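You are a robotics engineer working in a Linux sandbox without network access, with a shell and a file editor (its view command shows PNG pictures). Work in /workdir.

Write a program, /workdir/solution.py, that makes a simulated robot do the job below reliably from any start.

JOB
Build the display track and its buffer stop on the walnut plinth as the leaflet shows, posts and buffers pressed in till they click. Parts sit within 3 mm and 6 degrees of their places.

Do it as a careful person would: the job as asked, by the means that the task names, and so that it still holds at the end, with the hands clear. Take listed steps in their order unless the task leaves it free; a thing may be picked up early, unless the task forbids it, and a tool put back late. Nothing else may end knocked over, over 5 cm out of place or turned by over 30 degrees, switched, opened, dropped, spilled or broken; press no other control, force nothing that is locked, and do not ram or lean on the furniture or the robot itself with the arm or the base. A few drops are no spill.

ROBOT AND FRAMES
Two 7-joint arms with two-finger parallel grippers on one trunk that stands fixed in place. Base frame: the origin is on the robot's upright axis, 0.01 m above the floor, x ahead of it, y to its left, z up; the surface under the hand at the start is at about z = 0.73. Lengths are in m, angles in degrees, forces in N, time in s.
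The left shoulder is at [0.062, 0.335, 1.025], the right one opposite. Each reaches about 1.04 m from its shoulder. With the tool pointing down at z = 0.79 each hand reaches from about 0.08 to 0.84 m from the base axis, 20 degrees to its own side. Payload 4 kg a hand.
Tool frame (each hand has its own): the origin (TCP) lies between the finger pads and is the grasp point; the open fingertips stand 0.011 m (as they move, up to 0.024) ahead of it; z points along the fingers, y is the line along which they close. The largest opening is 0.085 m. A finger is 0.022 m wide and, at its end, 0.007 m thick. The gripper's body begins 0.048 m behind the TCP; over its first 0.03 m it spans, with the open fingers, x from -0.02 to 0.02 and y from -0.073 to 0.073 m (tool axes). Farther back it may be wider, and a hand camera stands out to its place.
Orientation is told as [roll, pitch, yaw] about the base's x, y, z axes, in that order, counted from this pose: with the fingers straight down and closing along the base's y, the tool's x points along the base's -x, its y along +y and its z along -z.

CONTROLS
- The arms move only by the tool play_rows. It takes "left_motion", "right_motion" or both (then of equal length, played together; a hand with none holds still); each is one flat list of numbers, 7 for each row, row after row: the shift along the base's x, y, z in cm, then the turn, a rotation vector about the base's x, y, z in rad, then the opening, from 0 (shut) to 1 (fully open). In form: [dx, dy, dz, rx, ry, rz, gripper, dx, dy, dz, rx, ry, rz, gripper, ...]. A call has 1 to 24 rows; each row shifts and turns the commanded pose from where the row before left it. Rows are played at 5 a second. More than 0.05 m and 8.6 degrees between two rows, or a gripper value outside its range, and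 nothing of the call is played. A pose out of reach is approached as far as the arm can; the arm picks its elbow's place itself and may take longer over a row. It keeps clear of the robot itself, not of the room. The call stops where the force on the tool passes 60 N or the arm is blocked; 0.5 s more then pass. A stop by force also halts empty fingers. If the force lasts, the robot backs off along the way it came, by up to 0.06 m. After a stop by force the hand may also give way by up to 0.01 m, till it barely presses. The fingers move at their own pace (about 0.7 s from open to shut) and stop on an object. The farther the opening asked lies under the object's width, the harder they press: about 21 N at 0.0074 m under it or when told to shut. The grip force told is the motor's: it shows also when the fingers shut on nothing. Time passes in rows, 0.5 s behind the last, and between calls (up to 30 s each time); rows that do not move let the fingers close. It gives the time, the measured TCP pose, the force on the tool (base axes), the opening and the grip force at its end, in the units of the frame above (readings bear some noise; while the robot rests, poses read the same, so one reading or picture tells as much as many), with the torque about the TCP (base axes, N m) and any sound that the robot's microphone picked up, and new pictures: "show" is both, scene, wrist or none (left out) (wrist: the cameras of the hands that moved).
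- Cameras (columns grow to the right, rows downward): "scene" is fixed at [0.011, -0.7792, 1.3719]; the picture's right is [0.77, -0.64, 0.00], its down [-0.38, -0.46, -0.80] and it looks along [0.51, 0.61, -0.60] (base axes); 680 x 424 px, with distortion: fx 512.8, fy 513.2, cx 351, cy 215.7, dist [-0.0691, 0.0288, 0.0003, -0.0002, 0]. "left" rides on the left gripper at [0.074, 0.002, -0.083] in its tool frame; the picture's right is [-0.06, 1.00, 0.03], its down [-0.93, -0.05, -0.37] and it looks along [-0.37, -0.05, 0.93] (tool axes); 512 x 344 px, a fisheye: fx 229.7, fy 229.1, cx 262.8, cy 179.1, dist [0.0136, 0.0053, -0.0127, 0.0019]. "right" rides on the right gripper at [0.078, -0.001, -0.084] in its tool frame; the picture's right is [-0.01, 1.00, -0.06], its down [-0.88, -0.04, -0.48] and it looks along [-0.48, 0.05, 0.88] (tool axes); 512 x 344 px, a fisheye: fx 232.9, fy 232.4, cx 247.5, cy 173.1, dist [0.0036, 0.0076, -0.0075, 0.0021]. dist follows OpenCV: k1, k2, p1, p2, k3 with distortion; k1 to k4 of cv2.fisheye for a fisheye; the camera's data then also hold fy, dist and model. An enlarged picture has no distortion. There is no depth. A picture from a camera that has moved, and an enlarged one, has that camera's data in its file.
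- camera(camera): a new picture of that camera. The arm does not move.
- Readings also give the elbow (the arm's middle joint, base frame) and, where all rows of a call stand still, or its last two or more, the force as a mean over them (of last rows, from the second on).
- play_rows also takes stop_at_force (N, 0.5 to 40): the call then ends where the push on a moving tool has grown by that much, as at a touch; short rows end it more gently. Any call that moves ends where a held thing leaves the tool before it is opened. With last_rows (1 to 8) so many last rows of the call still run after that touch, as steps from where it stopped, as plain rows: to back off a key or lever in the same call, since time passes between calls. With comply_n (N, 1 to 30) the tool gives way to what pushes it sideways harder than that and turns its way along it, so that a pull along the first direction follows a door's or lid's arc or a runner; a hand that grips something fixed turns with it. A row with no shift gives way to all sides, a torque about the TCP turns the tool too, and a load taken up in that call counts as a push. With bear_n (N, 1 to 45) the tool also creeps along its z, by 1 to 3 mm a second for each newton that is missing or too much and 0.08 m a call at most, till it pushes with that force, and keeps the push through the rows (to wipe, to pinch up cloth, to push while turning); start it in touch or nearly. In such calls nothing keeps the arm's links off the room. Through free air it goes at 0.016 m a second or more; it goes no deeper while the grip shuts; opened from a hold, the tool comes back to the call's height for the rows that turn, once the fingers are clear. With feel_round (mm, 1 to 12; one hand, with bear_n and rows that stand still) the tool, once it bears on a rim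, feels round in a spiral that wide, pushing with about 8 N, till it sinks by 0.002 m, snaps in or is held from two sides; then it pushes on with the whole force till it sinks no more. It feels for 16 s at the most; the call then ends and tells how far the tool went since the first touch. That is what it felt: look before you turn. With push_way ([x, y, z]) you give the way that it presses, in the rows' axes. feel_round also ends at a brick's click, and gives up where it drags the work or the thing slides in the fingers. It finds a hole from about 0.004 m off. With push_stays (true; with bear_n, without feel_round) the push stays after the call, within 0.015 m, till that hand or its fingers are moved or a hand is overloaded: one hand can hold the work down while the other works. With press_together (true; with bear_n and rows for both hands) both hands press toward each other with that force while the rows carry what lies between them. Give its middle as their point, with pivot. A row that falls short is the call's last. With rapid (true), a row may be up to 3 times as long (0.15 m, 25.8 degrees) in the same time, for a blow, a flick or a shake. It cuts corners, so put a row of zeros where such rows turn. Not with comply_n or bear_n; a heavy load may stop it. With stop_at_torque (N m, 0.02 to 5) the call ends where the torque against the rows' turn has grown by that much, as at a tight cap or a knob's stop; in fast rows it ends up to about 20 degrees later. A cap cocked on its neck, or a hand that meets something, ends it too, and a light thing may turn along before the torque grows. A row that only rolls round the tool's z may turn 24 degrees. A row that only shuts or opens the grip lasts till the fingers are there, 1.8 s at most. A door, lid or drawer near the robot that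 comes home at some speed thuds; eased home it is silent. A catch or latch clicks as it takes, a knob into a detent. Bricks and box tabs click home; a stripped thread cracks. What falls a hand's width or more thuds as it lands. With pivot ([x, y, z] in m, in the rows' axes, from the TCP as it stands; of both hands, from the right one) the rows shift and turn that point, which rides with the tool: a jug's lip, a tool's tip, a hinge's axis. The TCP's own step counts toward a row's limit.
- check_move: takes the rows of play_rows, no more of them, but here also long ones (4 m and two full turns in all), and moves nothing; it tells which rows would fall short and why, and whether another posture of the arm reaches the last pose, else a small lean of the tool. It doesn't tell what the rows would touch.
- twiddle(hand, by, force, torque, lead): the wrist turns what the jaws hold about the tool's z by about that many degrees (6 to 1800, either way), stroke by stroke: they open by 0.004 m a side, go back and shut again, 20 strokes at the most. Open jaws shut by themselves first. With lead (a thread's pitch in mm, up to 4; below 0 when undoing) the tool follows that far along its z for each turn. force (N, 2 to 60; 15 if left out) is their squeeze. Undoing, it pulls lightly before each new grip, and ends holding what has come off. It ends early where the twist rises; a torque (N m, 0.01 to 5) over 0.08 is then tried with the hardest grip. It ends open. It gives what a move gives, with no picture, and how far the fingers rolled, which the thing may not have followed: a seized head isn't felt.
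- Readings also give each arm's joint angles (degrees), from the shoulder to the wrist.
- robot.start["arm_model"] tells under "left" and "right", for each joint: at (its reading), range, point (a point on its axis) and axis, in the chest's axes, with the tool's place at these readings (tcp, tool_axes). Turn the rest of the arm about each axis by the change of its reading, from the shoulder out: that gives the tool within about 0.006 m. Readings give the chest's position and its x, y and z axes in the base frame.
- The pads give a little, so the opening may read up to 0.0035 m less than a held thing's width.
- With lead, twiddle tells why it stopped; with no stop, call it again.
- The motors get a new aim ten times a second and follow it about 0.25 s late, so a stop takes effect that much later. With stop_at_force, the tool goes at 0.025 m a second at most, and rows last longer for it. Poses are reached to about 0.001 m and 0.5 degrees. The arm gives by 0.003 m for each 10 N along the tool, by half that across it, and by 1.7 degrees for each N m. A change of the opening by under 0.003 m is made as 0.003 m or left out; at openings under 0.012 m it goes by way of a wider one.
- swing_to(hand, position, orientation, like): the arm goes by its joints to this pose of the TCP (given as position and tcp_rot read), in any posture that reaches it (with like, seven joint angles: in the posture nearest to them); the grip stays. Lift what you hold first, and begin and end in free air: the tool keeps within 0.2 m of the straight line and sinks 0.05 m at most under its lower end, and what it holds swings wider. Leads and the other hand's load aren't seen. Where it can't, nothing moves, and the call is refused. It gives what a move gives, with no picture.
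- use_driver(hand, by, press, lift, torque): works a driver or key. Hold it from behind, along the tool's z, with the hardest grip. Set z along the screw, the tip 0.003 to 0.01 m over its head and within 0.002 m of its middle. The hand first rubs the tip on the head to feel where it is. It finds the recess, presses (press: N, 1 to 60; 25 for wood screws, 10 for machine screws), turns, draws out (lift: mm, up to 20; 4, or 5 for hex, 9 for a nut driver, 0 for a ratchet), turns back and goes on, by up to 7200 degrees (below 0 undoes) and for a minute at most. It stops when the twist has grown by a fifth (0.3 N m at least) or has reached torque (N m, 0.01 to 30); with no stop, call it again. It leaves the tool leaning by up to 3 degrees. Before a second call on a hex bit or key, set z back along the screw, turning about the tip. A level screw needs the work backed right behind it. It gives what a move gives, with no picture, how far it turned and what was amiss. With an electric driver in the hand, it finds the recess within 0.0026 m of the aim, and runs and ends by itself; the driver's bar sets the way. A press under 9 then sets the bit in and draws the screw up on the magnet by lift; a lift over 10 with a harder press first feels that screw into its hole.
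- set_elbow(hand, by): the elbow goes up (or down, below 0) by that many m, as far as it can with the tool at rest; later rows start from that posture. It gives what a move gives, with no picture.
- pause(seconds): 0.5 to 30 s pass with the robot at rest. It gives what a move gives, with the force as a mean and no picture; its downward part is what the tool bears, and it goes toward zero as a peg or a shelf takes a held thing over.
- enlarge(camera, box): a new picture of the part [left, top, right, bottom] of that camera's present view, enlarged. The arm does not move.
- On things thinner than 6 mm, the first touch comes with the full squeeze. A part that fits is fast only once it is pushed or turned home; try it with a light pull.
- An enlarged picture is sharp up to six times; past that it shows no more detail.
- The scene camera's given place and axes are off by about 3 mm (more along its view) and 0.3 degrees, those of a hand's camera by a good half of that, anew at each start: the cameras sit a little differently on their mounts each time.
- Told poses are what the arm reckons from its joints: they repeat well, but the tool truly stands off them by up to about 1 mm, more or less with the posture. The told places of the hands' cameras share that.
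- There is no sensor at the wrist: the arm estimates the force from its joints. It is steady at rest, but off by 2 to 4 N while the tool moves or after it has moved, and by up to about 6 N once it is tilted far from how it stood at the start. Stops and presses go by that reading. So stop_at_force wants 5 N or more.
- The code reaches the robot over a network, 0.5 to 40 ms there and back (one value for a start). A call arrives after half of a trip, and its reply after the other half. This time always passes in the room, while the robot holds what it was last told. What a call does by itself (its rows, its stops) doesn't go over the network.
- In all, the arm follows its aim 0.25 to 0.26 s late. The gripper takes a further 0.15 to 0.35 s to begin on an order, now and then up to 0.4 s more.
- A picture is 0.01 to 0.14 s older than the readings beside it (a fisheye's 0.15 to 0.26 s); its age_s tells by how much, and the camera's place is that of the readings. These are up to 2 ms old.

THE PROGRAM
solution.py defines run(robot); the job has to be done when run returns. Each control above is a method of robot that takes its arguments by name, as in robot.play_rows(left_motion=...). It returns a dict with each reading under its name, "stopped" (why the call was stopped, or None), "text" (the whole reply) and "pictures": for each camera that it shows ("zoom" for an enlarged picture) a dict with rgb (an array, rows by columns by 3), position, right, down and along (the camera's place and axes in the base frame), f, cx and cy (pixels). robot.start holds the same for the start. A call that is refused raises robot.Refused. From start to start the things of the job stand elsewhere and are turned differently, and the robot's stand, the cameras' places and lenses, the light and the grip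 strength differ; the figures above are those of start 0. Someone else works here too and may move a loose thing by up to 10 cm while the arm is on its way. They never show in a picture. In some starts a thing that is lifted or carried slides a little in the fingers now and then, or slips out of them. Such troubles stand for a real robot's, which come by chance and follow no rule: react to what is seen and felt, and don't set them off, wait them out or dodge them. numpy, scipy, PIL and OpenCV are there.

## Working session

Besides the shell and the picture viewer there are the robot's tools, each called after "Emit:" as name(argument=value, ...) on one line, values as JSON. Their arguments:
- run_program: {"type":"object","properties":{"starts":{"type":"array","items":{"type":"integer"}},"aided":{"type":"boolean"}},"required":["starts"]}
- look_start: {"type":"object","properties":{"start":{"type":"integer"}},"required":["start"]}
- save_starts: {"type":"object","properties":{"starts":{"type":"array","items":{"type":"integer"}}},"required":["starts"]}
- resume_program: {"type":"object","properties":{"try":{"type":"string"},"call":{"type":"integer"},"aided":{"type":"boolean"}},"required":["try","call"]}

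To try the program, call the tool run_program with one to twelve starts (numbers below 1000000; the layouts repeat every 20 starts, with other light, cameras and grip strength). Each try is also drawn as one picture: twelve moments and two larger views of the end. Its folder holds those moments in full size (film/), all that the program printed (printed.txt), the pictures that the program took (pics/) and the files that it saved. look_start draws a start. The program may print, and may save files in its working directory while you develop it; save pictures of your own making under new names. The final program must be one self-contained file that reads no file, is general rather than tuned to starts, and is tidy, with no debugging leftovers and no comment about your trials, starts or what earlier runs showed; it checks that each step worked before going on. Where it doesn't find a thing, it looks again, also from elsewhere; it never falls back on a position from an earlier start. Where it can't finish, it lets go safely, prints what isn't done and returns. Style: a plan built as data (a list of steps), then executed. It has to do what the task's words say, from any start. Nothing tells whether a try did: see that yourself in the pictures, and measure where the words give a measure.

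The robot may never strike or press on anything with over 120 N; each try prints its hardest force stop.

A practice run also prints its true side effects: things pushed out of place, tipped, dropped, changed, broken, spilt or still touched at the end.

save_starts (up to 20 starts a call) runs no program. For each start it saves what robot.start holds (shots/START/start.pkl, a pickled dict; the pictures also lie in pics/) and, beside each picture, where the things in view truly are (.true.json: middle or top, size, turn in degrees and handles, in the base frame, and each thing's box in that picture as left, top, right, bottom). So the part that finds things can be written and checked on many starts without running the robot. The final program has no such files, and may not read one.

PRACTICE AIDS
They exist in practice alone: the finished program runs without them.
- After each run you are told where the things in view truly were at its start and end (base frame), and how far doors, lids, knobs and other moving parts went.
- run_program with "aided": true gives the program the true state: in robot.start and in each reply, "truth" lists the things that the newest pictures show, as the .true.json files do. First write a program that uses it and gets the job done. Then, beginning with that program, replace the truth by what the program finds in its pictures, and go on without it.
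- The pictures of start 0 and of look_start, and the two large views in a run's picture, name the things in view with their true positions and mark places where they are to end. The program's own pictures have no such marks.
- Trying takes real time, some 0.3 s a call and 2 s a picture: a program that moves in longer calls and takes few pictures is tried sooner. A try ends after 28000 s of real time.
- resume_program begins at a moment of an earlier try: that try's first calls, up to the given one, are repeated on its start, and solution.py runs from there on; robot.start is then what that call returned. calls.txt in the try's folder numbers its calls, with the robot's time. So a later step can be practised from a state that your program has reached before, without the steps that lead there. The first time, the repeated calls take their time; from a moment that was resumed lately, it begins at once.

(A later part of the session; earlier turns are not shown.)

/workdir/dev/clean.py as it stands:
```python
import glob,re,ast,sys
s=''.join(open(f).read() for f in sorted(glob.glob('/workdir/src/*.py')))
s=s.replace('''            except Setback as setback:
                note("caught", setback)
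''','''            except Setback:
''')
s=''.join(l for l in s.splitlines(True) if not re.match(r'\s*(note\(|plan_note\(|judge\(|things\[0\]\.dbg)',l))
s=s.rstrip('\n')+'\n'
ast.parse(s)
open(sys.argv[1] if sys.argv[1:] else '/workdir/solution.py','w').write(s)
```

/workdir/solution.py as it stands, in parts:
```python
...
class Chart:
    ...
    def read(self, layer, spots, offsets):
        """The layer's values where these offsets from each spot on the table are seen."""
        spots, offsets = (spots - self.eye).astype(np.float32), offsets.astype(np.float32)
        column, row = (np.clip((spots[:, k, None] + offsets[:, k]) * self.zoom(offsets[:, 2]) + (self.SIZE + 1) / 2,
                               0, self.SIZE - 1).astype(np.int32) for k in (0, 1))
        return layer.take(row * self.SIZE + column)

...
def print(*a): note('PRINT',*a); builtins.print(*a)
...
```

```bash
cd /workdir && d=$(ls -d runs/* | tail -1); echo $d; grep -E "^(STEP|MISPLACE|seen|PRINT)" $d/trace.txt | cut -c1-130; grep -A12 "MISPLACE rail 1 -12" $d/trace.txt | cut -c1-150
```

```text
runs/094_start211
STEP lantern call 519 state 0 cpu 1 rss 124 missing {}
seen lantern [0.3  0.43 0.12] [0.3  0.21 0.  ] short 0.0 off 0.6
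STEP rail 1 call 538 state 1 cpu 14 rss 157 missing {}
seen rail 1 [-0.18 -0.16 -0.65] [ 0.38  0.13 -0.14] short 0.2 off 0.6
STEP rail 2 call 542 state 2 cpu 15 rss 195 missing {}
seen rail 2 [-0.28 -0.23 -0.95] [-0.35  0.33 -0.25] short 0.3 off 0.9
MISPLACE rail 1 4
STEP rail 1 call 555 state 3 cpu 18 rss 195 missing {}
seen rail 1 [ 3.49  0.29 -0.82] [ 0.19  0.01 -0.01] short -3.5 off 0.4
seen rail 1 [ 0.13  0.11 -0.82] [-0.42  0.08 -0.07] short -0.1 off 0.4
MISPLACE rail 2 -4
STEP rail 2 call 583 state 4 cpu 22 rss 195 missing {}
seen rail 2 [-4.24 -0.6  -0.72] [-0.91  0.06 -0.18] short 4.2 off 1.2
seen rail 2 [ 0.28 -0.25 -0.89] [-0.83  0.21 -0.09] short -0.3 off 0.6
MISPLACE rail 1 -7
STEP rail 1 call 611 state 5 cpu 27 rss 195 missing {}
seen rail 1 [-6.72  0.04 -0.19] [-0.1   0.16 -0.13] short 6.7 off 0.4
seen rail 1 [-0.17 -0.34 -0.46] [-0.29  0.22 -0.14] short 0.2 off 0.7
MISPLACE rail 2 7
STEP rail 2 call 639 state 6 cpu 32 rss 195 missing {}
seen rail 2 [ 7.48  0.06 -0.85] [-0.7   0.17 -0.05] short -7.5 off 0.3
seen rail 2 [ 0.08 -0.1  -0.8 ] [-0.99  0.26 -0.09] short -0.1 off 0.5
MISPLACE rail 1 -12
STEP rail 1 call 667 state 7 cpu 37 rss 195 missing {}
seen rail 1 [-11.74   0.11  -0.17] [-0.02  0.17 -0.11] short 11.7 off 0.5
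seen rail 1 [-0.22  0.33 -0.19] [-0.03  0.04 -0.04] short 0.2 off 0.4
MISPLACE rail 2 11
STEP rail 2 call 695 state 8 cpu 42 rss 195 missing {}
seen rail 2 [10.92 -0.32 -0.85] [-0.76  0.23 -0.08] short -10.9 off 0.6
seen rail 2 [-0.42 -0.53 -0.75] [-0.79  0.23 -0.28] short 0.4 off 1.3
MISPLACE rail 1 -22
STEP rail 1 call 723 state 9 cpu 46 rss 195 missing {}
seen rail 1 [-23.57   0.3   -0.22] [ 0.25 -0.32  0.04] short 23.6 off 0.7
seen rail 1 [ 0.74  0.3  -0.12] [ 0.07 -0.07 -0.01] short -0.7 off 0.3
MISPLACE rail 2 -2.5
STEP rail 2 call 751 state 10 cpu 51 rss 195 missing {}
seen rail 2 [-3.27 -0.62 -0.72] [-0.93  0.07 -0.3 ] short 3.3 off 1.5
seen rail 2 [ 0.05 -0.33 -0.66] [-0.85  0.27 -0.12] short -0.1 off 0.8
MISPLACE rail 1 -12
  #658 t945 r n6 d[0. 0. 0.]  -> [490.8 -80.  962.7] F[-0.9  1.4 -2.6] w17.9 g0.1 J7 52.5 E[ 0.3  -0.32  1.37] | 
  #660 t947 r n7 d[  61.65   50.41 -115.26]  -> [552.4 -29.9 847.4] F[-1.1  0.7 -1.6] w17.9 g0.1 J7 35.4 E[ 0.36 -0.23  1.3 ] | 
  #661 t948 r n2 d[ -0.03   0.05 -15.  ]  -> [552.  -29.5 832.5] F[-0.3  0.7 -0.4] w18.5 g0.0 J7 35.1 E[ 0.36 -0.23  1.3 ] | 
  #662 t950 r n1 d[  0.37   0.05 -30.06] {'stop_at_force': 8} -> [552.7 -29.6 801.5] F[-1.   1.  -0.1] w17.9 g0.1 J7 34.5 E[ 0.37 -0.22  1.28] | 
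  #663 t952 r n4 d[0. 0. 0.]  -> [552.6 -29.9 802.6] F[-0.9  1.  -0.5] w8.4 g95.8 J7 34.5 E[ 0.37 -0.22  1.28] | 
  #664 t953 r n3 d[ 2.07 11.82  0.03]  -> [554.6 -17.4 802.5] F[-0.8  0.9  0.7] w8.4 g96.0 J7 33.9 E[ 0.38 -0.21  1.28] | 
  #665 t954 r n3 d[ 0.07 -0.68  0.13]  -> [554.9 -18.4 802.7] F[-1.   1.8 -0.6] w8.4 g95.6 J7 34.1 E[ 0.38 -0.22  1.28] | 
  #666 t956 r n4 d[0. 0. 0.]  -> [554.9 -18.5 802.7] F[-1.   1.9 -1. ] w18.8 g0.0 J7 34.1 E[ 0.38 -0.22  1.28] | 
  #667 t958 r n6 d[ 0.08 -0.14 45.  ]  -> [554.6 -17.9 847.5] F[-0.8  1.5 -2.3] w19.3 g0.3 J7 35.0 E[ 0.36 -0.22  1.3 ] | 
STEP rail 1 call 667 state 7 cpu 37 rss 195 missing {}
  #669 t960 r n7 d[ 11.78 -76.14 115.48]  -> [566.9 -94.6 962.7] F[ 0.3  0.7 -2.6] w19.3 g0.4 J7 57.8 E[ 0.34 -0.32  1.34] | 
  #670 t962 r n6 d[0. 0. 0.]  -> [566.9 -94.5 962.5] F[ 0.3  0.8 -2.7] w85.1 g0.0 J7 57.8 E[ 0.34 -0.32  1.34] | 
```

```bash
cd /workdir && cp -r src src_bak094 && python3 dev/clean.py && cp solution.py dev/clean_095.py && wc -l solution.py && awk 'length>120' solution.py | wc -l; grep -n "note(\|pickle\|open(\|dbg" solution.py | head; diff dev/clean_092.py solution.py; python3 -c "import solution"
```

```text
2693 solution.py
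0
431c431
< RAIL_BY_ITS_HEAD = Pinch(Y, 8, along((0, 22, 44), 0), (5, 0, -2, -5))
---
> RAIL_BY_ITS_HEAD = Pinch(Y, 8, along((0, 22, 44), 0), (-1, -3))
447c447,448
<                  [RAIL_BY_ITS_HEAD, Pinch(Z, 18, along((0, 30, 44), 0), (2,))]),
---
>                  [Pinch(Y, 8, along((0, 22, 44), 0), (5, 0, -2, -5)),
>                   Pinch(Z, 18, along((0, 30, 44), 0), (2,))]),
502a504,507
> SLEEPERS = [Step(f"sleeper {n}", "sleeper", frame((x, 0, 8 - POCKET_DEPTH)) @ turn(Z, 90), -Z, POCKET_DEPTH)
>             for n, x in enumerate(POCKETS, 1)]
> RAILS = [Step(f"rail {n}", "rail", frame((-28, y, RAIL_HEIGHT)), -Z, 6, slides=True)
>          for n, y in enumerate((36, -36), 1)]
505,516c510,517
< PLAN = [
<     *(Step(f"sleeper {n}", "sleeper", frame((x, 0, 8 - POCKET_DEPTH)) @ turn(Z, 90), -Z, POCKET_DEPTH)
<       for n, x in enumerate(POCKETS, 1)),
<     *(Step(f"rail {n}", "rail", frame((-28, y, RAIL_HEIGHT)), -Z, 6, slides=True) for n, y in enumerate((36, -36), 1)),
<     *POSTS,
<     BEAM,
<     *(Step(f"buffer {n}", "buffer", frame((117, y, 59)) @ turn(Y, -90), X, 9, 5,
<            clicks=True, into=BEAM, brace=(0, -y / 10, -14), strains=POSTS[n - 1])
<       for n, y in enumerate(BUFFER_HOLES, 1)),
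<     Step("lantern", "lantern", frame((124, 0, 70)), -Z, 9, into=BEAM),
< ]
< BUFFER_STOP = PLAN[PLAN.index(POSTS[0]):]
---
> BUFFERS = [Step(f"buffer {n}", "buffer", frame((117, y, 59)) @ turn(Y, -90), X, 9, 5,
>                 clicks=True, into=BEAM, brace=(0, -y / 10, -14), strains=POSTS[n - 1])
>            for n, y in enumerate(BUFFER_HOLES, 1)]
> LANTERN = Step("lantern", "lantern", frame((124, 0, 70)), -Z, 9, into=BEAM)
> BUFFER_STOP = [*POSTS, BEAM, *BUFFERS, LANTERN]
> 
> # Rails can slide while other parts are fitted. A step that comes up again is checked, and put right if need be.
> PLAN = [*SLEEPERS, *RAILS, RAILS[0], *BUFFER_STOP, *RAILS]
1091c1092
<         return Counter([step.kind for step in PLAN] + STANDS) - Counter(t.kind for t in self.things())
---
>         return Counter([step.kind for step in set(PLAN)] + STANDS) - Counter(t.kind for t in self.things())
2543a2545,2554
>     def guesses(self, step, views, others):
>         """Where the step's part may stand: slid along its seat, short of it, or right in it."""
>         seated = self.bench.seated(step)
>         if step.slides:
>             slid = [seated.at(seated.pose @ frame(shift * MM * X)) for shift in range(-30, 31, 5)]
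>             return [best_fit(fit(guess, views, sliding(2, 0.3), others) for guess in slid)[0]]
>         if step.leeway and not (step.clicks and self.clicked()):
>             return [self.bench.seated(step, short * MM) for short in range(0, 9, 2)]
>         return [seated]
> 
2548c2559
<         that is not in its seat counts as loose again.
---
>         that is not in its seat counts as loose again, unless it is a rail under the beam.
2561,2562c2572,2573
<             part, score = best_fit(fit(bench.seated(step, short * MM), views, spread(doubt, doubt), others)
<                                    for short in (range(0, 9, 2) if step.leeway and not clicked else [0])
---
>             part, score = best_fit(fit(guess, views, spread(doubt, doubt), others)
>                                    for guess in self.guesses(step, views, others)
2579c2590,2591
<         bench.unmount(step.name, part, score > FAIR_FIT)
---
>         if step not in RAILS or BEAM.name not in bench.built:
>             bench.unmount(step.name, part, score > FAIR_FIT)
2625c2637
<         for limit in (1, 1.3, 1.6, 2):
---
>         for limit in (1.5, 1.5, 1.8, 2.1):
2680c2692
<         print(f"Stopped: {setback}. Not done: {', '.join(step.name for step in to_do)}.")
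---
>         print(f"Stopped: {setback}. Not done: {', '.join(step.name for step in dict.fromkeys(to_do))}.")
```

Emit:
run_program(starts=[222,223,224,226,227,228])

```text
start 222: the program crashed; ended at 73 s after 37 calls; force stops 0; side effects: none; picture: runs/095_start222/film.png
truly, at the start (base frame, m): walnut track plinth middle [0.598, 0.121, 0.759], turned -79.0 degrees; oak sleeper middle [0.529, 0.376, 0.757], turned -156.0 degrees; oak sleeper middle [0.528, -0.151, 0.757], turned -143.0 degrees; oak sleeper middle [0.424, 0.377, 0.757], turned -89.0 degrees; oak sleeper middle [0.39, 0.466, 0.757], turned -79.0 degrees; oak sleeper middle [0.519, 0.497, 0.757], turned 113.0 degrees; oak sleeper middle [0.712, 0.378, 0.757], turned -76.0 degrees; black rail middle [0.445, 0.049, 0.764], turned -70.0 degrees; black rail middle [0.482, 0.063, 0.764], turned -70.0 degrees; red stop beam middle [0.68, 0.456, 0.756], turned 6.0 degrees; brass stop lantern middle [0.848, -0.12, 0.768], turned -137.0 degrees; buffer stop post middle [0.646, -0.194, 0.795], turned 109.0 degrees; buffer stop post middle [0.701, -0.175, 0.795], turned 109.0 degrees; black buffer middle [0.6, -0.258, 0.757], turned -35.0 degrees; black buffer middle [0.544, -0.264, 0.757], turned 156.0 degrees; walnut valve chest middle [0.51, 0.606, 0.768], turned -37.0 degrees
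truly, at the end (base frame, m): walnut track plinth middle [0.598, 0.121, 0.759], turned -79.0 degrees; oak sleeper middle [0.529, 0.376, 0.757], turned -156.0 degrees; oak sleeper middle [0.528, -0.151, 0.757], turned -143.0 degrees; oak sleeper middle [0.424, 0.377, 0.757], turned -89.0 degrees; oak sleeper middle [0.39, 0.466, 0.757], turned -79.0 degrees; oak sleeper middle [0.519, 0.497, 0.757], turned 113.0 degrees; oak sleeper middle [0.712, 0.378, 0.757], turned -76.0 degrees; black rail middle [0.445, 0.049, 0.764], turned -70.0 degrees; black rail middle [0.482, 0.063, 0.764], turned -70.0 degrees; red stop beam middle [0.68, 0.456, 0.756], turned 6.0 degrees; brass stop lantern middle [0.848, -0.12, 0.768], turned -137.0 degrees; buffer stop post middle [0.646, -0.194, 0.795], turned 109.0 degrees; buffer stop post middle [0.701, -0.175, 0.795], turned 109.0 degrees; black buffer middle [0.6, -0.258, 0.757], turned -35.0 degrees; black buffer middle [0.544, -0.264, 0.757], turned 156.0 degrees; grooved rail holder middle [0.463, 0.056, 0.755], turned -70.0 degrees
Traceback (most recent call last):
  File "solution.py", line 2687, in run
    builder.survey()
    ~~~~~~~~~~~~~~^^
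  File "solution.py", line 2084, in survey
    views += self.search(lambda: not self.bench.missing(), lines=SIGHT_LINES[:2], thorough=False)
             ~~~~~~~~~~~^^^^^^^^^^^^^^^^^^^^^^^^^^^^^^^^^^^^^^^^^^^^^^^^^^^^^^^^^^^^^^^^^^^^^^^^^
  File "solution.py", line 2076, in search
    views.append(self.scan(spot, self.bench.table.pose[:3, :3] @ line, thorough))
                 ~~~~~~~~~^^^^^^^^^^^^^^^^^^^^^^^^^^^^^^^^^^^^^^^^^^^^^^^^^^^^^^
  File "solution.py", line 2017, in scan
    for guess, slotted in self.guesses(kind, chart):
                          ~~~~~~~~~~~~^^^^^^^^^^^^^
TypeError: Builder.guesses() missing 1 required positional argument: 'others'

start 223: the program crashed; ended at 72 s after 37 calls; force stops 0; side effects: none; picture: runs/095_start223/film.png
truly, at the start (base frame, m): walnut track plinth middle [0.583, 0.114, 0.744], turned -83.0 degrees; oak sleeper middle [0.533, 0.519, 0.742], turned 2.0 degrees; oak sleeper middle [0.621, 0.554, 0.742], turned -174.0 degrees; oak sleeper middle [0.662, 0.502, 0.742], turned 9.0 degrees; oak sleeper middle [0.75, 0.331, 0.742], turned -86.0 degrees; oak sleeper middle [0.528, 0.382, 0.742], turned -50.0 degrees; oak sleeper middle [0.418, 0.496, 0.742], turned -9.0 degrees; black rail middle [0.419, 0.079, 0.749], turned -85.0 degrees; black rail middle [0.457, 0.082, 0.749], turned -85.0 degrees; red stop beam middle [0.454, -0.253, 0.741], turned -46.0 degrees; brass stop lantern middle [0.705, -0.296, 0.752], turned -145.0 degrees; buffer stop post middle [0.631, -0.16, 0.779], turned 76.0 degrees; buffer stop post middle [0.686, -0.173, 0.779], turned 76.0 degrees; black buffer middle [0.548, -0.259, 0.742], turned 152.0 degrees; black buffer middle [0.513, -0.134, 0.742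], turned 88.0 degrees; grooved rail holder middle [0.438, 0.081, 0.74], turned -85.0 degrees
truly, at the end (base frame, m): walnut track plinth middle [0.583, 0.114, 0.744], turned -83.0 degrees; oak sleeper middle [0.533, 0.519, 0.742], turned 2.0 degrees; oak sleeper middle [0.621, 0.554, 0.742], turned -174.0 degrees; oak sleeper middle [0.662, 0.502, 0.742], turned 9.0 degrees; oak sleeper middle [0.75, 0.331, 0.742], turned -86.0 degrees; oak sleeper middle [0.528, 0.382, 0.742], turned -50.0 degrees; oak sleeper middle [0.418, 0.496, 0.742], turned -9.0 degrees; black rail middle [0.419, 0.079, 0.749], turned -85.0 degrees; black rail middle [0.457, 0.082, 0.749], turned -85.0 degrees; red stop beam middle [0.454, -0.253, 0.741], turned -46.0 degrees; brass stop lantern middle [0.705, -0.296, 0.752], turned -145.0 degrees; buffer stop post middle [0.631, -0.16, 0.779], turned 76.0 degrees; buffer stop post middle [0.686, -0.173, 0.779], turned 76.0 degrees; black buffer middle [0.548, -0.259, 0.742], turned 152.0 degrees; black buffer middle [0.513, -0.134, 0.742], turned 88.0 degrees; grooved rail holder middle [0.438, 0.081, 0.74], turned -85.0 degrees
Traceback (most recent call last):
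  File "solution.py", line 2687, in run
    builder.survey()
    ~~~~~~~~~~~~~~^^
  File "solution.py", line 2084, in survey
    views += self.search(lambda: not self.bench.missing(), lines=SIGHT_LINES[:2], thorough=False)
             ~~~~~~~~~~~^^^^^^^^^^^^^^^^^^^^^^^^^^^^^^^^^^^^^^^^^^^^^^^^^^^^^^^^^^^^^^^^^^^^^^^^^
  File "solution.py", line 2076, in search
    views.append(self.scan(spot, self.bench.table.pose[:3, :3] @ line, thorough))
                 ~~~~~~~~~^^^^^^^^^^^^^^^^^^^^^^^^^^^^^^^^^^^^^^^^^^^^^^^^^^^^^^
  File "solution.py", line 2017, in scan
    for guess, slotted in self.guesses(kind, chart):
                          ~~~~~~~~~~~~^^^^^^^^^^^^^
TypeError: Builder.guesses() missing 1 required positional argument: 'others'

start 224: the program crashed; ended at 58 s after 37 calls; force stops 0; side effects: none; picture: runs/095_start224/film.png
truly, at the start (base frame, m): walnut track plinth middle [0.65, -0.141, 0.754], turned -97.0 degrees; oak sleeper middle [0.581, 0.145, 0.752], turned 83.0 degrees; oak sleeper middle [0.586, 0.1, 0.752], turned 90.0 degrees; oak sleeper middle [0.674, 0.223, 0.752], turned 59.0 degrees; oak sleeper middle [0.721, 0.104, 0.752], turned -117.0 degrees; oak sleeper middle [0.802, 0.211, 0.752], turned 124.0 degrees; oak sleeper middle [0.693, 0.346, 0.752], turned -101.0 degrees; black rail middle [0.505, -0.057, 0.759], turned -103.0 degrees; black rail middle [0.543, -0.065, 0.759], turned -103.0 degrees; red stop beam middle [0.424, -0.423, 0.751], turned -89.0 degrees; brass stop lantern middle [0.822, -0.407, 0.763], turned 61.0 degrees; buffer stop post middle [0.532, -0.392, 0.789], turned 66.0 degrees; buffer stop post middle [0.584, -0.415, 0.789], turned 66.0 degrees; black buffer middle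 [0.768, -0.513, 0.752], turned -127.0 degrees; black buffer middle [0.67, -0.351, 0.752], turned -141.0 degrees; buffer parts holder middle [0.547, -0.429, 0.752], turned -114.0 degrees
truly, at the end (base frame, m): walnut track plinth middle [0.65, -0.141, 0.754], turned -97.0 degrees; oak sleeper middle [0.581, 0.145, 0.752], turned 83.0 degrees; oak sleeper middle [0.586, 0.1, 0.752], turned 90.0 degrees; oak sleeper middle [0.674, 0.223, 0.752], turned 59.0 degrees; oak sleeper middle [0.721, 0.104, 0.752], turned -117.0 degrees; oak sleeper middle [0.802, 0.211, 0.752], turned 124.0 degrees; oak sleeper middle [0.693, 0.346, 0.752], turned -101.0 degrees; black rail middle [0.505, -0.057, 0.759], turned -103.0 degrees; black rail middle [0.543, -0.065, 0.759], turned -103.0 degrees; red stop beam middle [0.424, -0.423, 0.751], turned -89.0 degrees; brass stop lantern middle [0.822, -0.407, 0.763], turned 61.0 degrees; buffer stop post middle [0.532, -0.392, 0.789], turned 66.0 degrees; buffer stop post middle [0.584, -0.415, 0.789], turned 66.0 degrees; black buffer middle [0.768, -0.513, 0.752], turned -127.0 degrees; black buffer middle [0.67, -0.351, 0.752], turned -141.0 degrees; grooved rail holder middle [0.524, -0.061, 0.75], turned -103.0 degrees
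Traceback (most recent call last):
  File "solution.py", line 2687, in run
    builder.survey()
    ~~~~~~~~~~~~~~^^
  File "solution.py", line 2084, in survey
    views += self.search(lambda: not self.bench.missing(), lines=SIGHT_LINES[:2], thorough=False)
             ~~~~~~~~~~~^^^^^^^^^^^^^^^^^^^^^^^^^^^^^^^^^^^^^^^^^^^^^^^^^^^^^^^^^^^^^^^^^^^^^^^^^
  File "solution.py", line 2076, in search
    views.append(self.scan(spot, self.bench.table.pose[:3, :3] @ line, thorough))
                 ~~~~~~~~~^^^^^^^^^^^^^^^^^^^^^^^^^^^^^^^^^^^^^^^^^^^^^^^^^^^^^^
  File "solution.py", line 2017, in scan
    for guess, slotted in self.guesses(kind, chart):
                          ~~~~~~~~~~~~^^^^^^^^^^^^^
TypeError: Builder.guesses() missing 1 required positional argument: 'others'

start 226: the program crashed; ended at 62 s after 37 calls; force stops 0; side effects: none; picture: runs/095_start226/film.png
truly, at the start (base frame, m): walnut track plinth middle [0.526, 0.06, 0.754], turned -86.0 degrees; oak sleeper middle [0.405, 0.326, 0.752], turned -87.0 degrees; oak sleeper middle [0.446, 0.259, 0.752], turned 77.0 degrees; oak sleeper middle [0.343, 0.422, 0.752], turned -178.0 degrees; oak sleeper middle [0.487, 0.537, 0.752], turned -75.0 degrees; oak sleeper middle [0.653, 0.383, 0.752], turned -81.0 degrees; oak sleeper middle [0.541, 0.403, 0.752], turned 19.0 degrees; black rail middle [0.309, 0.098, 0.753], turned 94.0 degrees; black rail middle [0.404, 0.084, 0.758], turned -76.0 degrees; red stop beam middle [0.386, -0.174, 0.751], turned -111.0 degrees; brass stop lantern middle [0.382, -0.074, 0.762], turned 97.0 degrees; buffer stop post middle [0.61, -0.19, 0.786], turned 67.0 degrees; buffer stop post middle [0.658, -0.209, 0.786], turned 67.0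 degrees; black buffer middle [0.474, -0.229, 0.752], turned -11.0 degrees; black buffer middle [0.451, -0.307, 0.752], turned -162.0 degrees; grooved rail holder middle [0.387, 0.08, 0.75], turned -76.0 degrees
truly, at the end (base frame, m): walnut track plinth middle [0.526, 0.06, 0.754], turned -86.0 degrees; oak sleeper middle [0.405, 0.326, 0.752], turned -87.0 degrees; oak sleeper middle [0.446, 0.259, 0.752], turned 77.0 degrees; oak sleeper middle [0.343, 0.422, 0.752], turned -178.0 degrees; oak sleeper middle [0.487, 0.537, 0.752], turned -75.0 degrees; oak sleeper middle [0.653, 0.383, 0.752], turned -81.0 degrees; oak sleeper middle [0.541, 0.403, 0.752], turned 19.0 degrees; black rail middle [0.309, 0.098, 0.753], turned 94.0 degrees; black rail middle [0.404, 0.084, 0.758], turned -76.0 degrees; red stop beam middle [0.386, -0.174, 0.751], turned -111.0 degrees; brass stop lantern middle [0.382, -0.074, 0.762], turned 97.0 degrees; buffer stop post middle [0.61, -0.19, 0.786], turned 67.0 degrees; buffer stop post middle [0.658, -0.209, 0.786], turned 67.0 degrees; black buffer middle [0.474, -0.229, 0.752], turned -11.0 degrees; black buffer middle [0.451, -0.307, 0.752], turned -162.0 degrees; grooved rail holder middle [0.387, 0.08, 0.75], turned -76.0 degrees
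Traceback (most recent call last):
  File "solution.py", line 2687, in run
    builder.survey()
    ~~~~~~~~~~~~~~^^
  File "solution.py", line 2084, in survey
    views += self.search(lambda: not self.bench.missing(), lines=SIGHT_LINES[:2], thorough=False)
             ~~~~~~~~~~~^^^^^^^^^^^^^^^^^^^^^^^^^^^^^^^^^^^^^^^^^^^^^^^^^^^^^^^^^^^^^^^^^^^^^^^^^
  File "solution.py", line 2076, in search
    views.append(self.scan(spot, self.bench.table.pose[:3, :3] @ line, thorough))
                 ~~~~~~~~~^^^^^^^^^^^^^^^^^^^^^^^^^^^^^^^^^^^^^^^^^^^^^^^^^^^^^^
  File "solution.py", line 2017, in scan
    for guess, slotted in self.guesses(kind, chart):
                          ~~~~~~~~~~~~^^^^^^^^^^^^^
TypeError: Builder.guesses() missing 1 required positional argument: 'others'

start 227: the program crashed; ended at 55 s after 37 calls; force stops 0; side effects: none; picture: runs/095_start227/film.png
truly, at the start (base frame, m): walnut track plinth middle [0.581, 0.1, 0.749], turned -89.0 degrees; oak sleeper middle [0.507, 0.563, 0.747], turned 53.0 degrees; oak sleeper middle [0.448, 0.332, 0.747], turned -79.0 degrees; oak sleeper middle [0.541, 0.413, 0.747], turned -92.0 degrees; oak sleeper middle [0.597, 0.345, 0.747], turned -68.0 degrees; oak sleeper middle [0.712, 0.508, 0.747], turned -166.0 degrees; oak sleeper middle [0.432, 0.403, 0.747], turned 141.0 degrees; black rail middle [0.436, 0.055, 0.754], turned -86.0 degrees; black rail middle [0.476, 0.058, 0.754], turned -86.0 degrees; red stop beam middle [0.632, -0.319, 0.746], turned -1.0 degrees; brass stop lantern middle [0.512, -0.13, 0.758], turned -164.0 degrees; buffer stop post middle [0.622, -0.173, 0.785], turned 103.0 degrees; buffer stop post middle [0.679, -0.16, 0.785], turned 103.0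 degrees; black buffer middle [0.727, -0.112, 0.747], turned 149.0 degrees; black buffer middle [0.606, -0.093, 0.747], turned 38.0 degrees; buffer parts holder middle [0.657, -0.195, 0.747], turned -77.0 degrees
truly, at the end (base frame, m): walnut track plinth middle [0.581, 0.1, 0.749], turned -89.0 degrees; oak sleeper middle [0.507, 0.563, 0.747], turned 53.0 degrees; oak sleeper middle [0.448, 0.332, 0.747], turned -79.0 degrees; oak sleeper middle [0.541, 0.413, 0.747], turned -92.0 degrees; oak sleeper middle [0.597, 0.345, 0.747], turned -68.0 degrees; oak sleeper middle [0.712, 0.508, 0.747], turned -166.0 degrees; oak sleeper middle [0.432, 0.403, 0.747], turned 141.0 degrees; black rail middle [0.436, 0.055, 0.754], turned -86.0 degrees; black rail middle [0.476, 0.058, 0.754], turned -86.0 degrees; red stop beam middle [0.632, -0.319, 0.746], turned -1.0 degrees; brass stop lantern middle [0.512, -0.13, 0.758], turned -164.0 degrees; buffer stop post middle [0.622, -0.173, 0.785], turned 103.0 degrees; buffer stop post middle [0.679, -0.16, 0.785], turned 103.0 degrees; black buffer middle [0.727, -0.112, 0.747], turned 149.0 degrees; black buffer middle [0.606, -0.093, 0.747], turned 38.0 degrees; grooved rail holder middle [0.456, 0.057, 0.745], turned -86.0 degrees
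Traceback (most recent call last):
  File "solution.py", line 2687, in run
    builder.survey()
    ~~~~~~~~~~~~~~^^
  File "solution.py", line 2084, in survey
    views += self.search(lambda: not self.bench.missing(), lines=SIGHT_LINES[:2], thorough=False)
             ~~~~~~~~~~~^^^^^^^^^^^^^^^^^^^^^^^^^^^^^^^^^^^^^^^^^^^^^^^^^^^^^^^^^^^^^^^^^^^^^^^^^
  File "solution.py", line 2076, in search
    views.append(self.scan(spot, self.bench.table.pose[:3, :3] @ line, thorough))
                 ~~~~~~~~~^^^^^^^^^^^^^^^^^^^^^^^^^^^^^^^^^^^^^^^^^^^^^^^^^^^^^^
  File "solution.py", line 2017, in scan
    for guess, slotted in self.guesses(kind, chart):
                          ~~~~~~~~~~~~^^^^^^^^^^^^^
TypeError: Builder.guesses() missing 1 required positional argument: 'others'

start 228: the program crashed; ended at 72 s after 37 calls; force stops 0; side effects: none; picture: runs/095_start228/film.png
truly, at the start (base frame, m): walnut track plinth middle [0.546, 0.114, 0.751], turned -86.0 degrees; oak sleeper middle [0.389, 0.294, 0.749], turned -52.0 degrees; oak sleeper middle [0.514, 0.459, 0.749], turned -179.0 degrees; oak sleeper middle [0.379, 0.529, 0.749], turned -35.0 degrees; oak sleeper middle [0.416, -0.258, 0.749], turned 38.0 degrees; oak sleeper middle [0.629, 0.463, 0.749], turned -131.0 degrees; oak sleeper middle [0.719, 0.378, 0.749], turned -103.0 degrees; black rail middle [0.367, 0.093, 0.756], turned -83.0 degrees; black rail middle [0.404, 0.098, 0.756], turned -83.0 degrees; red stop beam middle [0.446, 0.368, 0.748], turned -14.0 degrees; brass stop lantern middle [0.557, -0.105, 0.759], turned 161.0 degrees; buffer stop post middle [0.555, -0.18, 0.784], turned 67.0 degrees; buffer stop post middle [0.605, -0.201, 0.784], turned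 67.0 degrees; black buffer middle [0.39, -0.136, 0.749], turned 78.0 degrees; black buffer middle [0.653, -0.27, 0.749], turned -143.0 degrees; grooved rail holder middle [0.385, 0.096, 0.747], turned -83.0 degrees
truly, at the end (base frame, m): walnut track plinth middle [0.546, 0.114, 0.751], turned -86.0 degrees; oak sleeper middle [0.389, 0.294, 0.749], turned -52.0 degrees; oak sleeper middle [0.514, 0.459, 0.749], turned -179.0 degrees; oak sleeper middle [0.379, 0.529, 0.749], turned -35.0 degrees; oak sleeper middle [0.416, -0.258, 0.749], turned 38.0 degrees; oak sleeper middle [0.629, 0.463, 0.749], turned -131.0 degrees; oak sleeper middle [0.719, 0.378, 0.749], turned -103.0 degrees; black rail middle [0.367, 0.093, 0.756], turned -83.0 degrees; black rail middle [0.404, 0.098, 0.756], turned -83.0 degrees; red stop beam middle [0.446, 0.368, 0.748], turned -14.0 degrees; brass stop lantern middle [0.557, -0.105, 0.759], turned 161.0 degrees; buffer stop post middle [0.555, -0.18, 0.784], turned 67.0 degrees; buffer stop post middle [0.605, -0.201, 0.784], turned 67.0 degrees; black buffer middle [0.39, -0.136, 0.749], turned 78.0 degrees; black buffer middle [0.653, -0.27, 0.749], turned -143.0 degrees; grooved rail holder middle [0.385, 0.096, 0.747], turned -83.0 degrees
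Traceback (most recent call last):
  File "solution.py", line 2687, in run
    builder.survey()
    ~~~~~~~~~~~~~~^^
  File "solution.py", line 2084, in survey
    views += self.search(lambda: not self.bench.missing(), lines=SIGHT_LINES[:2], thorough=False)
             ~~~~~~~~~~~^^^^^^^^^^^^^^^^^^^^^^^^^^^^^^^^^^^^^^^^^^^^^^^^^^^^^^^^^^^^^^^^^^^^^^^^^
  File "solution.py", line 2076, in search
    views.append(self.scan(spot, self.bench.table.pose[:3, :3] @ line, thorough))
                 ~~~~~~~~~^^^^^^^^^^^^^^^^^^^^^^^^^^^^^^^^^^^^^^^^^^^^^^^^^^^^^^
  File "solution.py", line 2017, in scan
    for guess, slotted in self.guesses(kind, chart):
                          ~~~~~~~~~~~~^^^^^^^^^^^^^
TypeError: Builder.guesses() missing 1 required positional argument: 'others'
```

```bash
cd /workdir && ls src && grep -n "guesses" src/*.py && python3 - <<'E'
import ast,glob,collections
src=open('solution.py').read()
t=ast.parse(src)
for n in t.body:
    if isinstance(n,ast.ClassDef):
        print(n.name,[ast.unparse(b) for b in n.bases])
m=collections.defaultdict(list)
for n in t.body:
    if isinstance(n,ast.ClassDef):
        for f in n.body:
            if isinstance(f,ast.FunctionDef): m[f.name].append(n.name)
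print({k:v for k,v in m.items() if len(v)>1})
top=collections.Counter(n.name for n in t.body if isinstance(n,(ast.FunctionDef,ast.ClassDef)))
print([k for k,v in top.items() if v>1])
E
```

```text
00_head.py
10_shapes.py
15_kit.py
20_vision.py
30_arm.py
40_bench.py
50_planner.py
60_search.py
65_scout.py
70_builder.py
src/20_vision.py:187:    guesses = np.random.default_rng(0).uniform(-1.5, 1.5, (tries, len(doubt)))
src/20_vision.py:188:    guesses[0] = 0
src/20_vision.py:190:        offsets, weights = probes.match(guesses @ rates.T, width)
src/20_vision.py:193:        guesses = np.linalg.solve(weighted @ rates + np.eye(len(doubt)),
src/20_vision.py:195:    merits = probes.match(guesses @ rates.T, 0)[1] @ probes.shares - 0.5 * ((guesses - pull) ** 2).sum(axis=1)
src/20_vision.py:198:        distinct = all(np.abs(rates @ (guesses[k] - other)).max() > blur / 2 for other in kept)
src/20_vision.py:200:            kept.append(guesses[k])
src/60_search.py:165:        guesses = [found for scale in np.arange(0.9, 1.17, 0.025)
src/60_search.py:168:                           for guess, _ in best_few(guesses) for spin in HALF)
src/65_scout.py:136:            for guess, slotted in self.guesses(kind, chart):
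src/65_scout.py:165:    def guesses(self, kind, chart):
src/70_builder.py:426:    def guesses(self, step, views, others):
src/70_builder.py:454:                                   for guess in self.guesses(step, views, others)
Setback ['Exception']
Shape []
Pinch []
Kind []
Step []
Thing []
Group []
Mount []
View []
Probes []
Linkage []
Arm []
Bench []
Room []
Grasp []
Hold []
Transfer []
TransferPlanner []
Chart []
Scout []
Handler ['Scout']
Insertion []
Builder ['Handler']
{'__init__': ['Setback', 'Shape', 'Group', 'View', 'Linkage', 'Arm', 'Bench', 'Room', 'TransferPlanner', 'Chart', 'Scout', 'Insertion'], 'corners': ['Shape', 'Thing'], 'edges': ['Shape', 'Group'], 'hides': ['Shape', 'Thing', 'Group'], 'distance': ['Shape', 'Thing'], 'pose': ['View', 'Arm'], 'way': ['Bench', 'Insertion'], 'tool': ['Hold', 'Insertion'], 'guesses': ['Scout', 'Builder']}
[]
```

```bash
cd /workdir && sed -n 380,520p src/70_builder.py
```

```text
        """Presses a post home with the shut fingertips on that spot, straight down or slanting away from the track."""
        arm = self.poke([self.bench.on_post(post, spot)])
        bear(arm, unit(slant * self.bench.seat(post)[:3, 0] - Z), force, arm.pose[:3, 3], post.depth * MM)
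        arm.move(shifted(arm.aim, 30 * MM * Z))

    def squeeze(self, buffer):
        """Presses a buffer home between both hands' fingertips, on its head and on the back of the beam.

        Half in, it droops and would jam, so its head is first raised under a light push.
        """
        bench, way, (helper,) = self.bench, self.bench.way(buffer), self.helpers(buffer)
        arm, head = self.other(helper), apply(bench.part(buffer.name).pose, BUFFER_TOP * bench.scale)
        droop = np.clip(bench.seat(buffer)[2, 3] - head[2], MM, 2.5 * MM)
        head[2] = bench.seat(buffer)[2, 3] - droop
        self.park(arm)
        with self.braced(helper, bench.back(buffer), way), self.braced(arm, head, -way):
            level = arm.pose[2, 3] + droop
            helper.move(shifted(helper.aim, -4 * MM * way), rest=0)
            arm.move(shifted(arm.aim, 4 * MM * way), stride=2 * MM, rest=0)
            for _ in range(2):
                arm.move(shifted(arm.aim, 0.5 * MM * way + (level - arm.pose[2, 3]) * Z), rest=1)
            bear(arm, way, FIRM + 2, head, helper=helper)

    def rock(self, post, swing):
        """Rocks a post that far within its play, so that the beam's notches drop over it; leaves it upright."""
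        bench, hold = self.bench, plan_pinch(self.bench, self.arms, post, POST_BY_ITS_BACK)
        arm = self.approach(hold, hold.tool(bench.seat(post)))
        self.watch(arm, post)
        tool = shifted(hold.tool(bench.seat(post)), -MM * Z)
        if self.reach(arm, tool):
            sway = (5 * MM + swing) * arm.aim[:3, 1]
            if swing:
                arm.move(*(shifted(arm.aim, side * sway) for side in (1, 1, -1, -1, 1, 1, -1, -1, 0)), stride=3 * MM)
            arm.set_jaws(0)
        self.let_go(arm, hold.opening)

    def slide(self, rail, shift):
        hold = plan_pinch(self.bench, self.arms, rail, RAIL_BY_ITS_HEAD)
        tool = hold.tool(self.bench.seat(rail))
        arm = self.approach(hold, tool)
        self.close_on(arm, tool, hold.grasp.width)
        goal = shifted(arm.pose, shift)
        for _ in range(2):
            arm.nudge(goal)
        self.let_go(arm, hold.opening)

    def guesses(self, step, views, others):
        """Where the step's part may stand: slid along its seat, short of it, or right in it."""
        seated = self.bench.seated(step)
        if step.slides:
            slid = [seated.at(seated.pose @ frame(shift * MM * X)) for shift in range(-30, 31, 5)]
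            return [best_fit(fit(guess, views, sliding(2, 0.3), others) for guess in slid)[0]]
        if step.leeway and not (step.clicks and self.clicked()):
            return [self.bench.seated(step, short * MM) for short in range(0, 9, 2)]
        return [seated]

    def check(self, step):
        """Looks at the step's part, from more sides if in doubt.

        Gives how far it stands short of its seat, and how far its worst corner is out. A part
        that is not in its seat counts as loose again, unless it is a rail under the beam.
        """
        bench, views, clicked = self.bench, [], step.clicks and self.clicked()
        arm = min(self.arms, key=lambda arm: apart(arm.pose, bench.seat(step))[0] + 0.2 * arm.pose[2, 2])
        near = apart(arm.pose, bench.seat(step))[0] < 0.16 and arm.pose[2, 2] < -0.75 and not step.slides
        for line in [None] * bool(near) + list(SIGHT_LINES[[0, 4]]):
            try:
                if line is not None:
                    arm = self.go_look(bench.seat(step)[:3, 3], 0.85 * line)
                views.append(self.watch(arm, step))
            except Setback:
                continue
            others = [bench.plinth, *bench.loose, *bench.parts(but=step.name)]
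            part, score = best_fit(fit(guess, views, spread(doubt, doubt), others)
                                   for guess in self.guesses(step, views, others)
                                   for doubt in ((1, 3) if views[1:] or step.slides or step.leeway else (1,)))
            gaps = bench.seated(step).corners - part.corners
            gaps -= np.outer(np.minimum(gaps @ bench.way(step), 0), bench.way(step))
            free = bench.seat(step)[:3, 0] if step.slides else bench.way(step) * (step.leeway > 0)
            short = np.mean(gaps @ free)
            off = np.linalg.norm(gaps - short * free, axis=1).max()
            note("seen", step.name, ps(inverse(bench.seat(step)) @ part.pose), f"short {short * 1000:.1f} off {off * 1000:.1f}")
            if score > FAIR_FIT and off < TOLERANCE + step.leeway * MM:
                if clicked:
                    return 0, np.abs(gaps @ bench.plinth.pose[:3, 1]).max()
                square = part.at(shifted(bench.seat(step), -short * free))
                bench.mount(step.name, part if step.brace or step is BEAM else square)
                return short, np.linalg.norm(gaps, axis=1).max()
        if self.is_fast(step):
            return 0, 0
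        if not views:
            raise Setback("the plinth is no longer where it was")
        if step not in RAILS or BEAM.name not in bench.built:
            bench.unmount(step.name, part, score > FAIR_FIT)
        raise Setback(f"the {step.kind} is not in its seat")

    def check_facing(self):
        """Looks at the beam from behind; if its holes show there, it counts as loose again."""
        bench = self.bench
        beam, others = bench.part(BEAM.name), bench.parts(but=BEAM.name)
        with suppress(Setback):
            view = self.go_look(beam.place, 0.18 * (bench.plinth.pose[:3, 0] + Z)).look(around(beam.corners, 8 * MM))
            beam = right_way_round(refit(beam, [view], [spread(2, 1)], others) or beam, view, others)
        if apart(beam.pose, bench.seat(BEAM))[1] > 90:
            bench.unmount(BEAM.name, beam)
            raise Setback("the beam faces the wrong way")

    def click_home(self, step):
        """Presses the step's part until it clicks."""
        for _ in range(2):
            if not self.clicked():
                self.check(step)
                (self.squeeze if step.brace else self.press)(step)
        short = 0 if self.clicked() else self.check(step)[0]
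        if short > (step.depth - 1) * MM * self.bench.scale:
            self.bench.unmount(step.name, self.bench.part(step.name))
        if short > 0.8 * MM:
            raise Setback(f"the {step.kind} has not clicked home")
        self.bench.mount(step.name, self.bench.seated(step))

    def true_up(self, step):
        """Works the posts until the step's part, a post or the beam, stands square in its seat."""
        bench, posts = self.bench, 3 * POSTS if step is BEAM else [step]
        short, out = self.check(step)
        for post, swing in zip(posts, SWINGS):
            if out > swing:
                with suppress(Setback):
                    if max(map(bench.stoop, posts)) > MM:
                        self.press(max(posts, key=bench.stoop), force=32, slant=0.35)
                    else:
                        self.rock(post, swing * (step is BEAM and short > MM))
                short, out = self.check(step)
        if out > TOLERANCE and not self.is_fast(step):
            bench.unmount(step.name, bench.part(step.name))
        if step.name not in bench.built or apart(bench.part(step.name).pose, bench.seat(step))[0] > 3 * MM:
            raise Setback(f"the {step.kind} does not settle")

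    def centre(self, rail):
        """Slides a rail along its seat until its ends are where they belong."""
        for limit in (1.5, 1.5, 1.8, 2.1):
            short = self.check(rail)[0]
```

```bash
cd /workdir && sed -i 's/def guesses(self, step, views, others):/def seatings(self, step, views, others):/; s/self\.guesses(step, views, others)/self.seatings(step, views, others)/' src/70_builder.py && grep -n "seatings" src/*.py && python3 dev/clean.py && cp solution.py dev/clean_096.py && wc -l solution.py && python3 -m pyflakes solution.py; grep -n "self\.[a-z_]* = " solution.py | sed 's/.*self\.\([a-z_]*\) = .*/\1/' | sort -u | tr '\n' ' '
```

```text
src/70_builder.py:426:    def seatings(self, step, views, others):
src/70_builder.py:454:                                   for guess in self.seatings(step, views, others)
2693 solution.py
aim arms bench blurred built camera clicks corners depth dragged dropped edges every fixtures flanks grid hand height high holds image jaws last_seen lens likelihood limits linkage load loose low mount open outside pieces planes points puts reading riders rolls room scale shapes shoulder side size snags spacing span spin steady table tangents tare things told tool tries twists upright wrist_shape 
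python3.13: No module named pyflakes
```

Emit:
run_program(starts=[229])

```text
start 229: the program ran to its end; ended at 867 s after 596 calls; force stops 0; side effects: none; picture: runs/096_start229/film.png
truly, at the start (base frame, m): walnut track plinth middle [0.54, -0.111, 0.749], turned -89.0 degrees; oak sleeper middle [0.463, 0.128, 0.747], turned -77.0 degrees; oak sleeper middle [0.49, 0.373, 0.747], turned 127.0 degrees; oak sleeper middle [0.415, 0.233, 0.747], turned -13.0 degrees; oak sleeper middle [0.415, -0.437, 0.747], turned 22.0 degrees; oak sleeper middle [0.651, 0.189, 0.747], turned -130.0 degrees; oak sleeper middle [0.62, 0.328, 0.747], turned -12.0 degrees; black rail middle [0.383, -0.072, 0.754], turned -84.0 degrees; black rail middle [0.422, -0.068, 0.754], turned -84.0 degrees; red stop beam middle [0.522, 0.203, 0.746], turned -179.0 degrees; brass stop lantern middle [0.413, -0.296, 0.758], turned 115.0 degrees; buffer stop post middle [0.485, -0.365, 0.784], turned 99.0 degrees; buffer stop post middle [0.541, -0.355, 0.784], turned 99.0 degrees; black buffer middle [0.603, -0.498, 0.747], turned -104.0 degrees; black buffer middle [0.372, -0.31, 0.747], turned 86.0 degrees; black pin cap middle [0.491, 0.438, 0.747], turned -50.0 degrees
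truly, at the end (base frame, m): walnut track plinth middle [0.54, -0.111, 0.749], turned -89.0 degrees; oak sleeper middle [0.536, 0.031, 0.762], turned -89.0 degrees; oak sleeper middle [0.54, -0.148, 0.762], turned 91.0 degrees; oak sleeper middle [0.539, -0.103, 0.762], turned 91.0 degrees; oak sleeper middle [0.537, -0.014, 0.762], turned -89.0 degrees; oak sleeper middle [0.542, -0.192, 0.762], turned 91.0 degrees; oak sleeper middle [0.538, -0.059, 0.762], turned 91.0 degrees; black rail middle [0.575, -0.082, 0.774], turned -89.0 degrees; black rail middle [0.502, -0.084, 0.774], turned -89.0 degrees; red stop beam middle [0.543, -0.237, 0.819], turned -178.0 degrees; buffer stop post middle [0.596, -0.245, 0.788], turned -89.0 degrees; buffer stop post middle [0.491, -0.248, 0.788], turned -89.0 degrees; black buffer middle [0.573, -0.224, 0.819], turned 2.0 degrees; black buffer middle [0.512, -0.226, 0.819], turned 1.0 degrees; black pin cap middle [0.365, 0.454, 0.747], turned -149.0 degrees; black pin cap middle [0.45, 0.547, 0.747], turned -130.0 degrees
```

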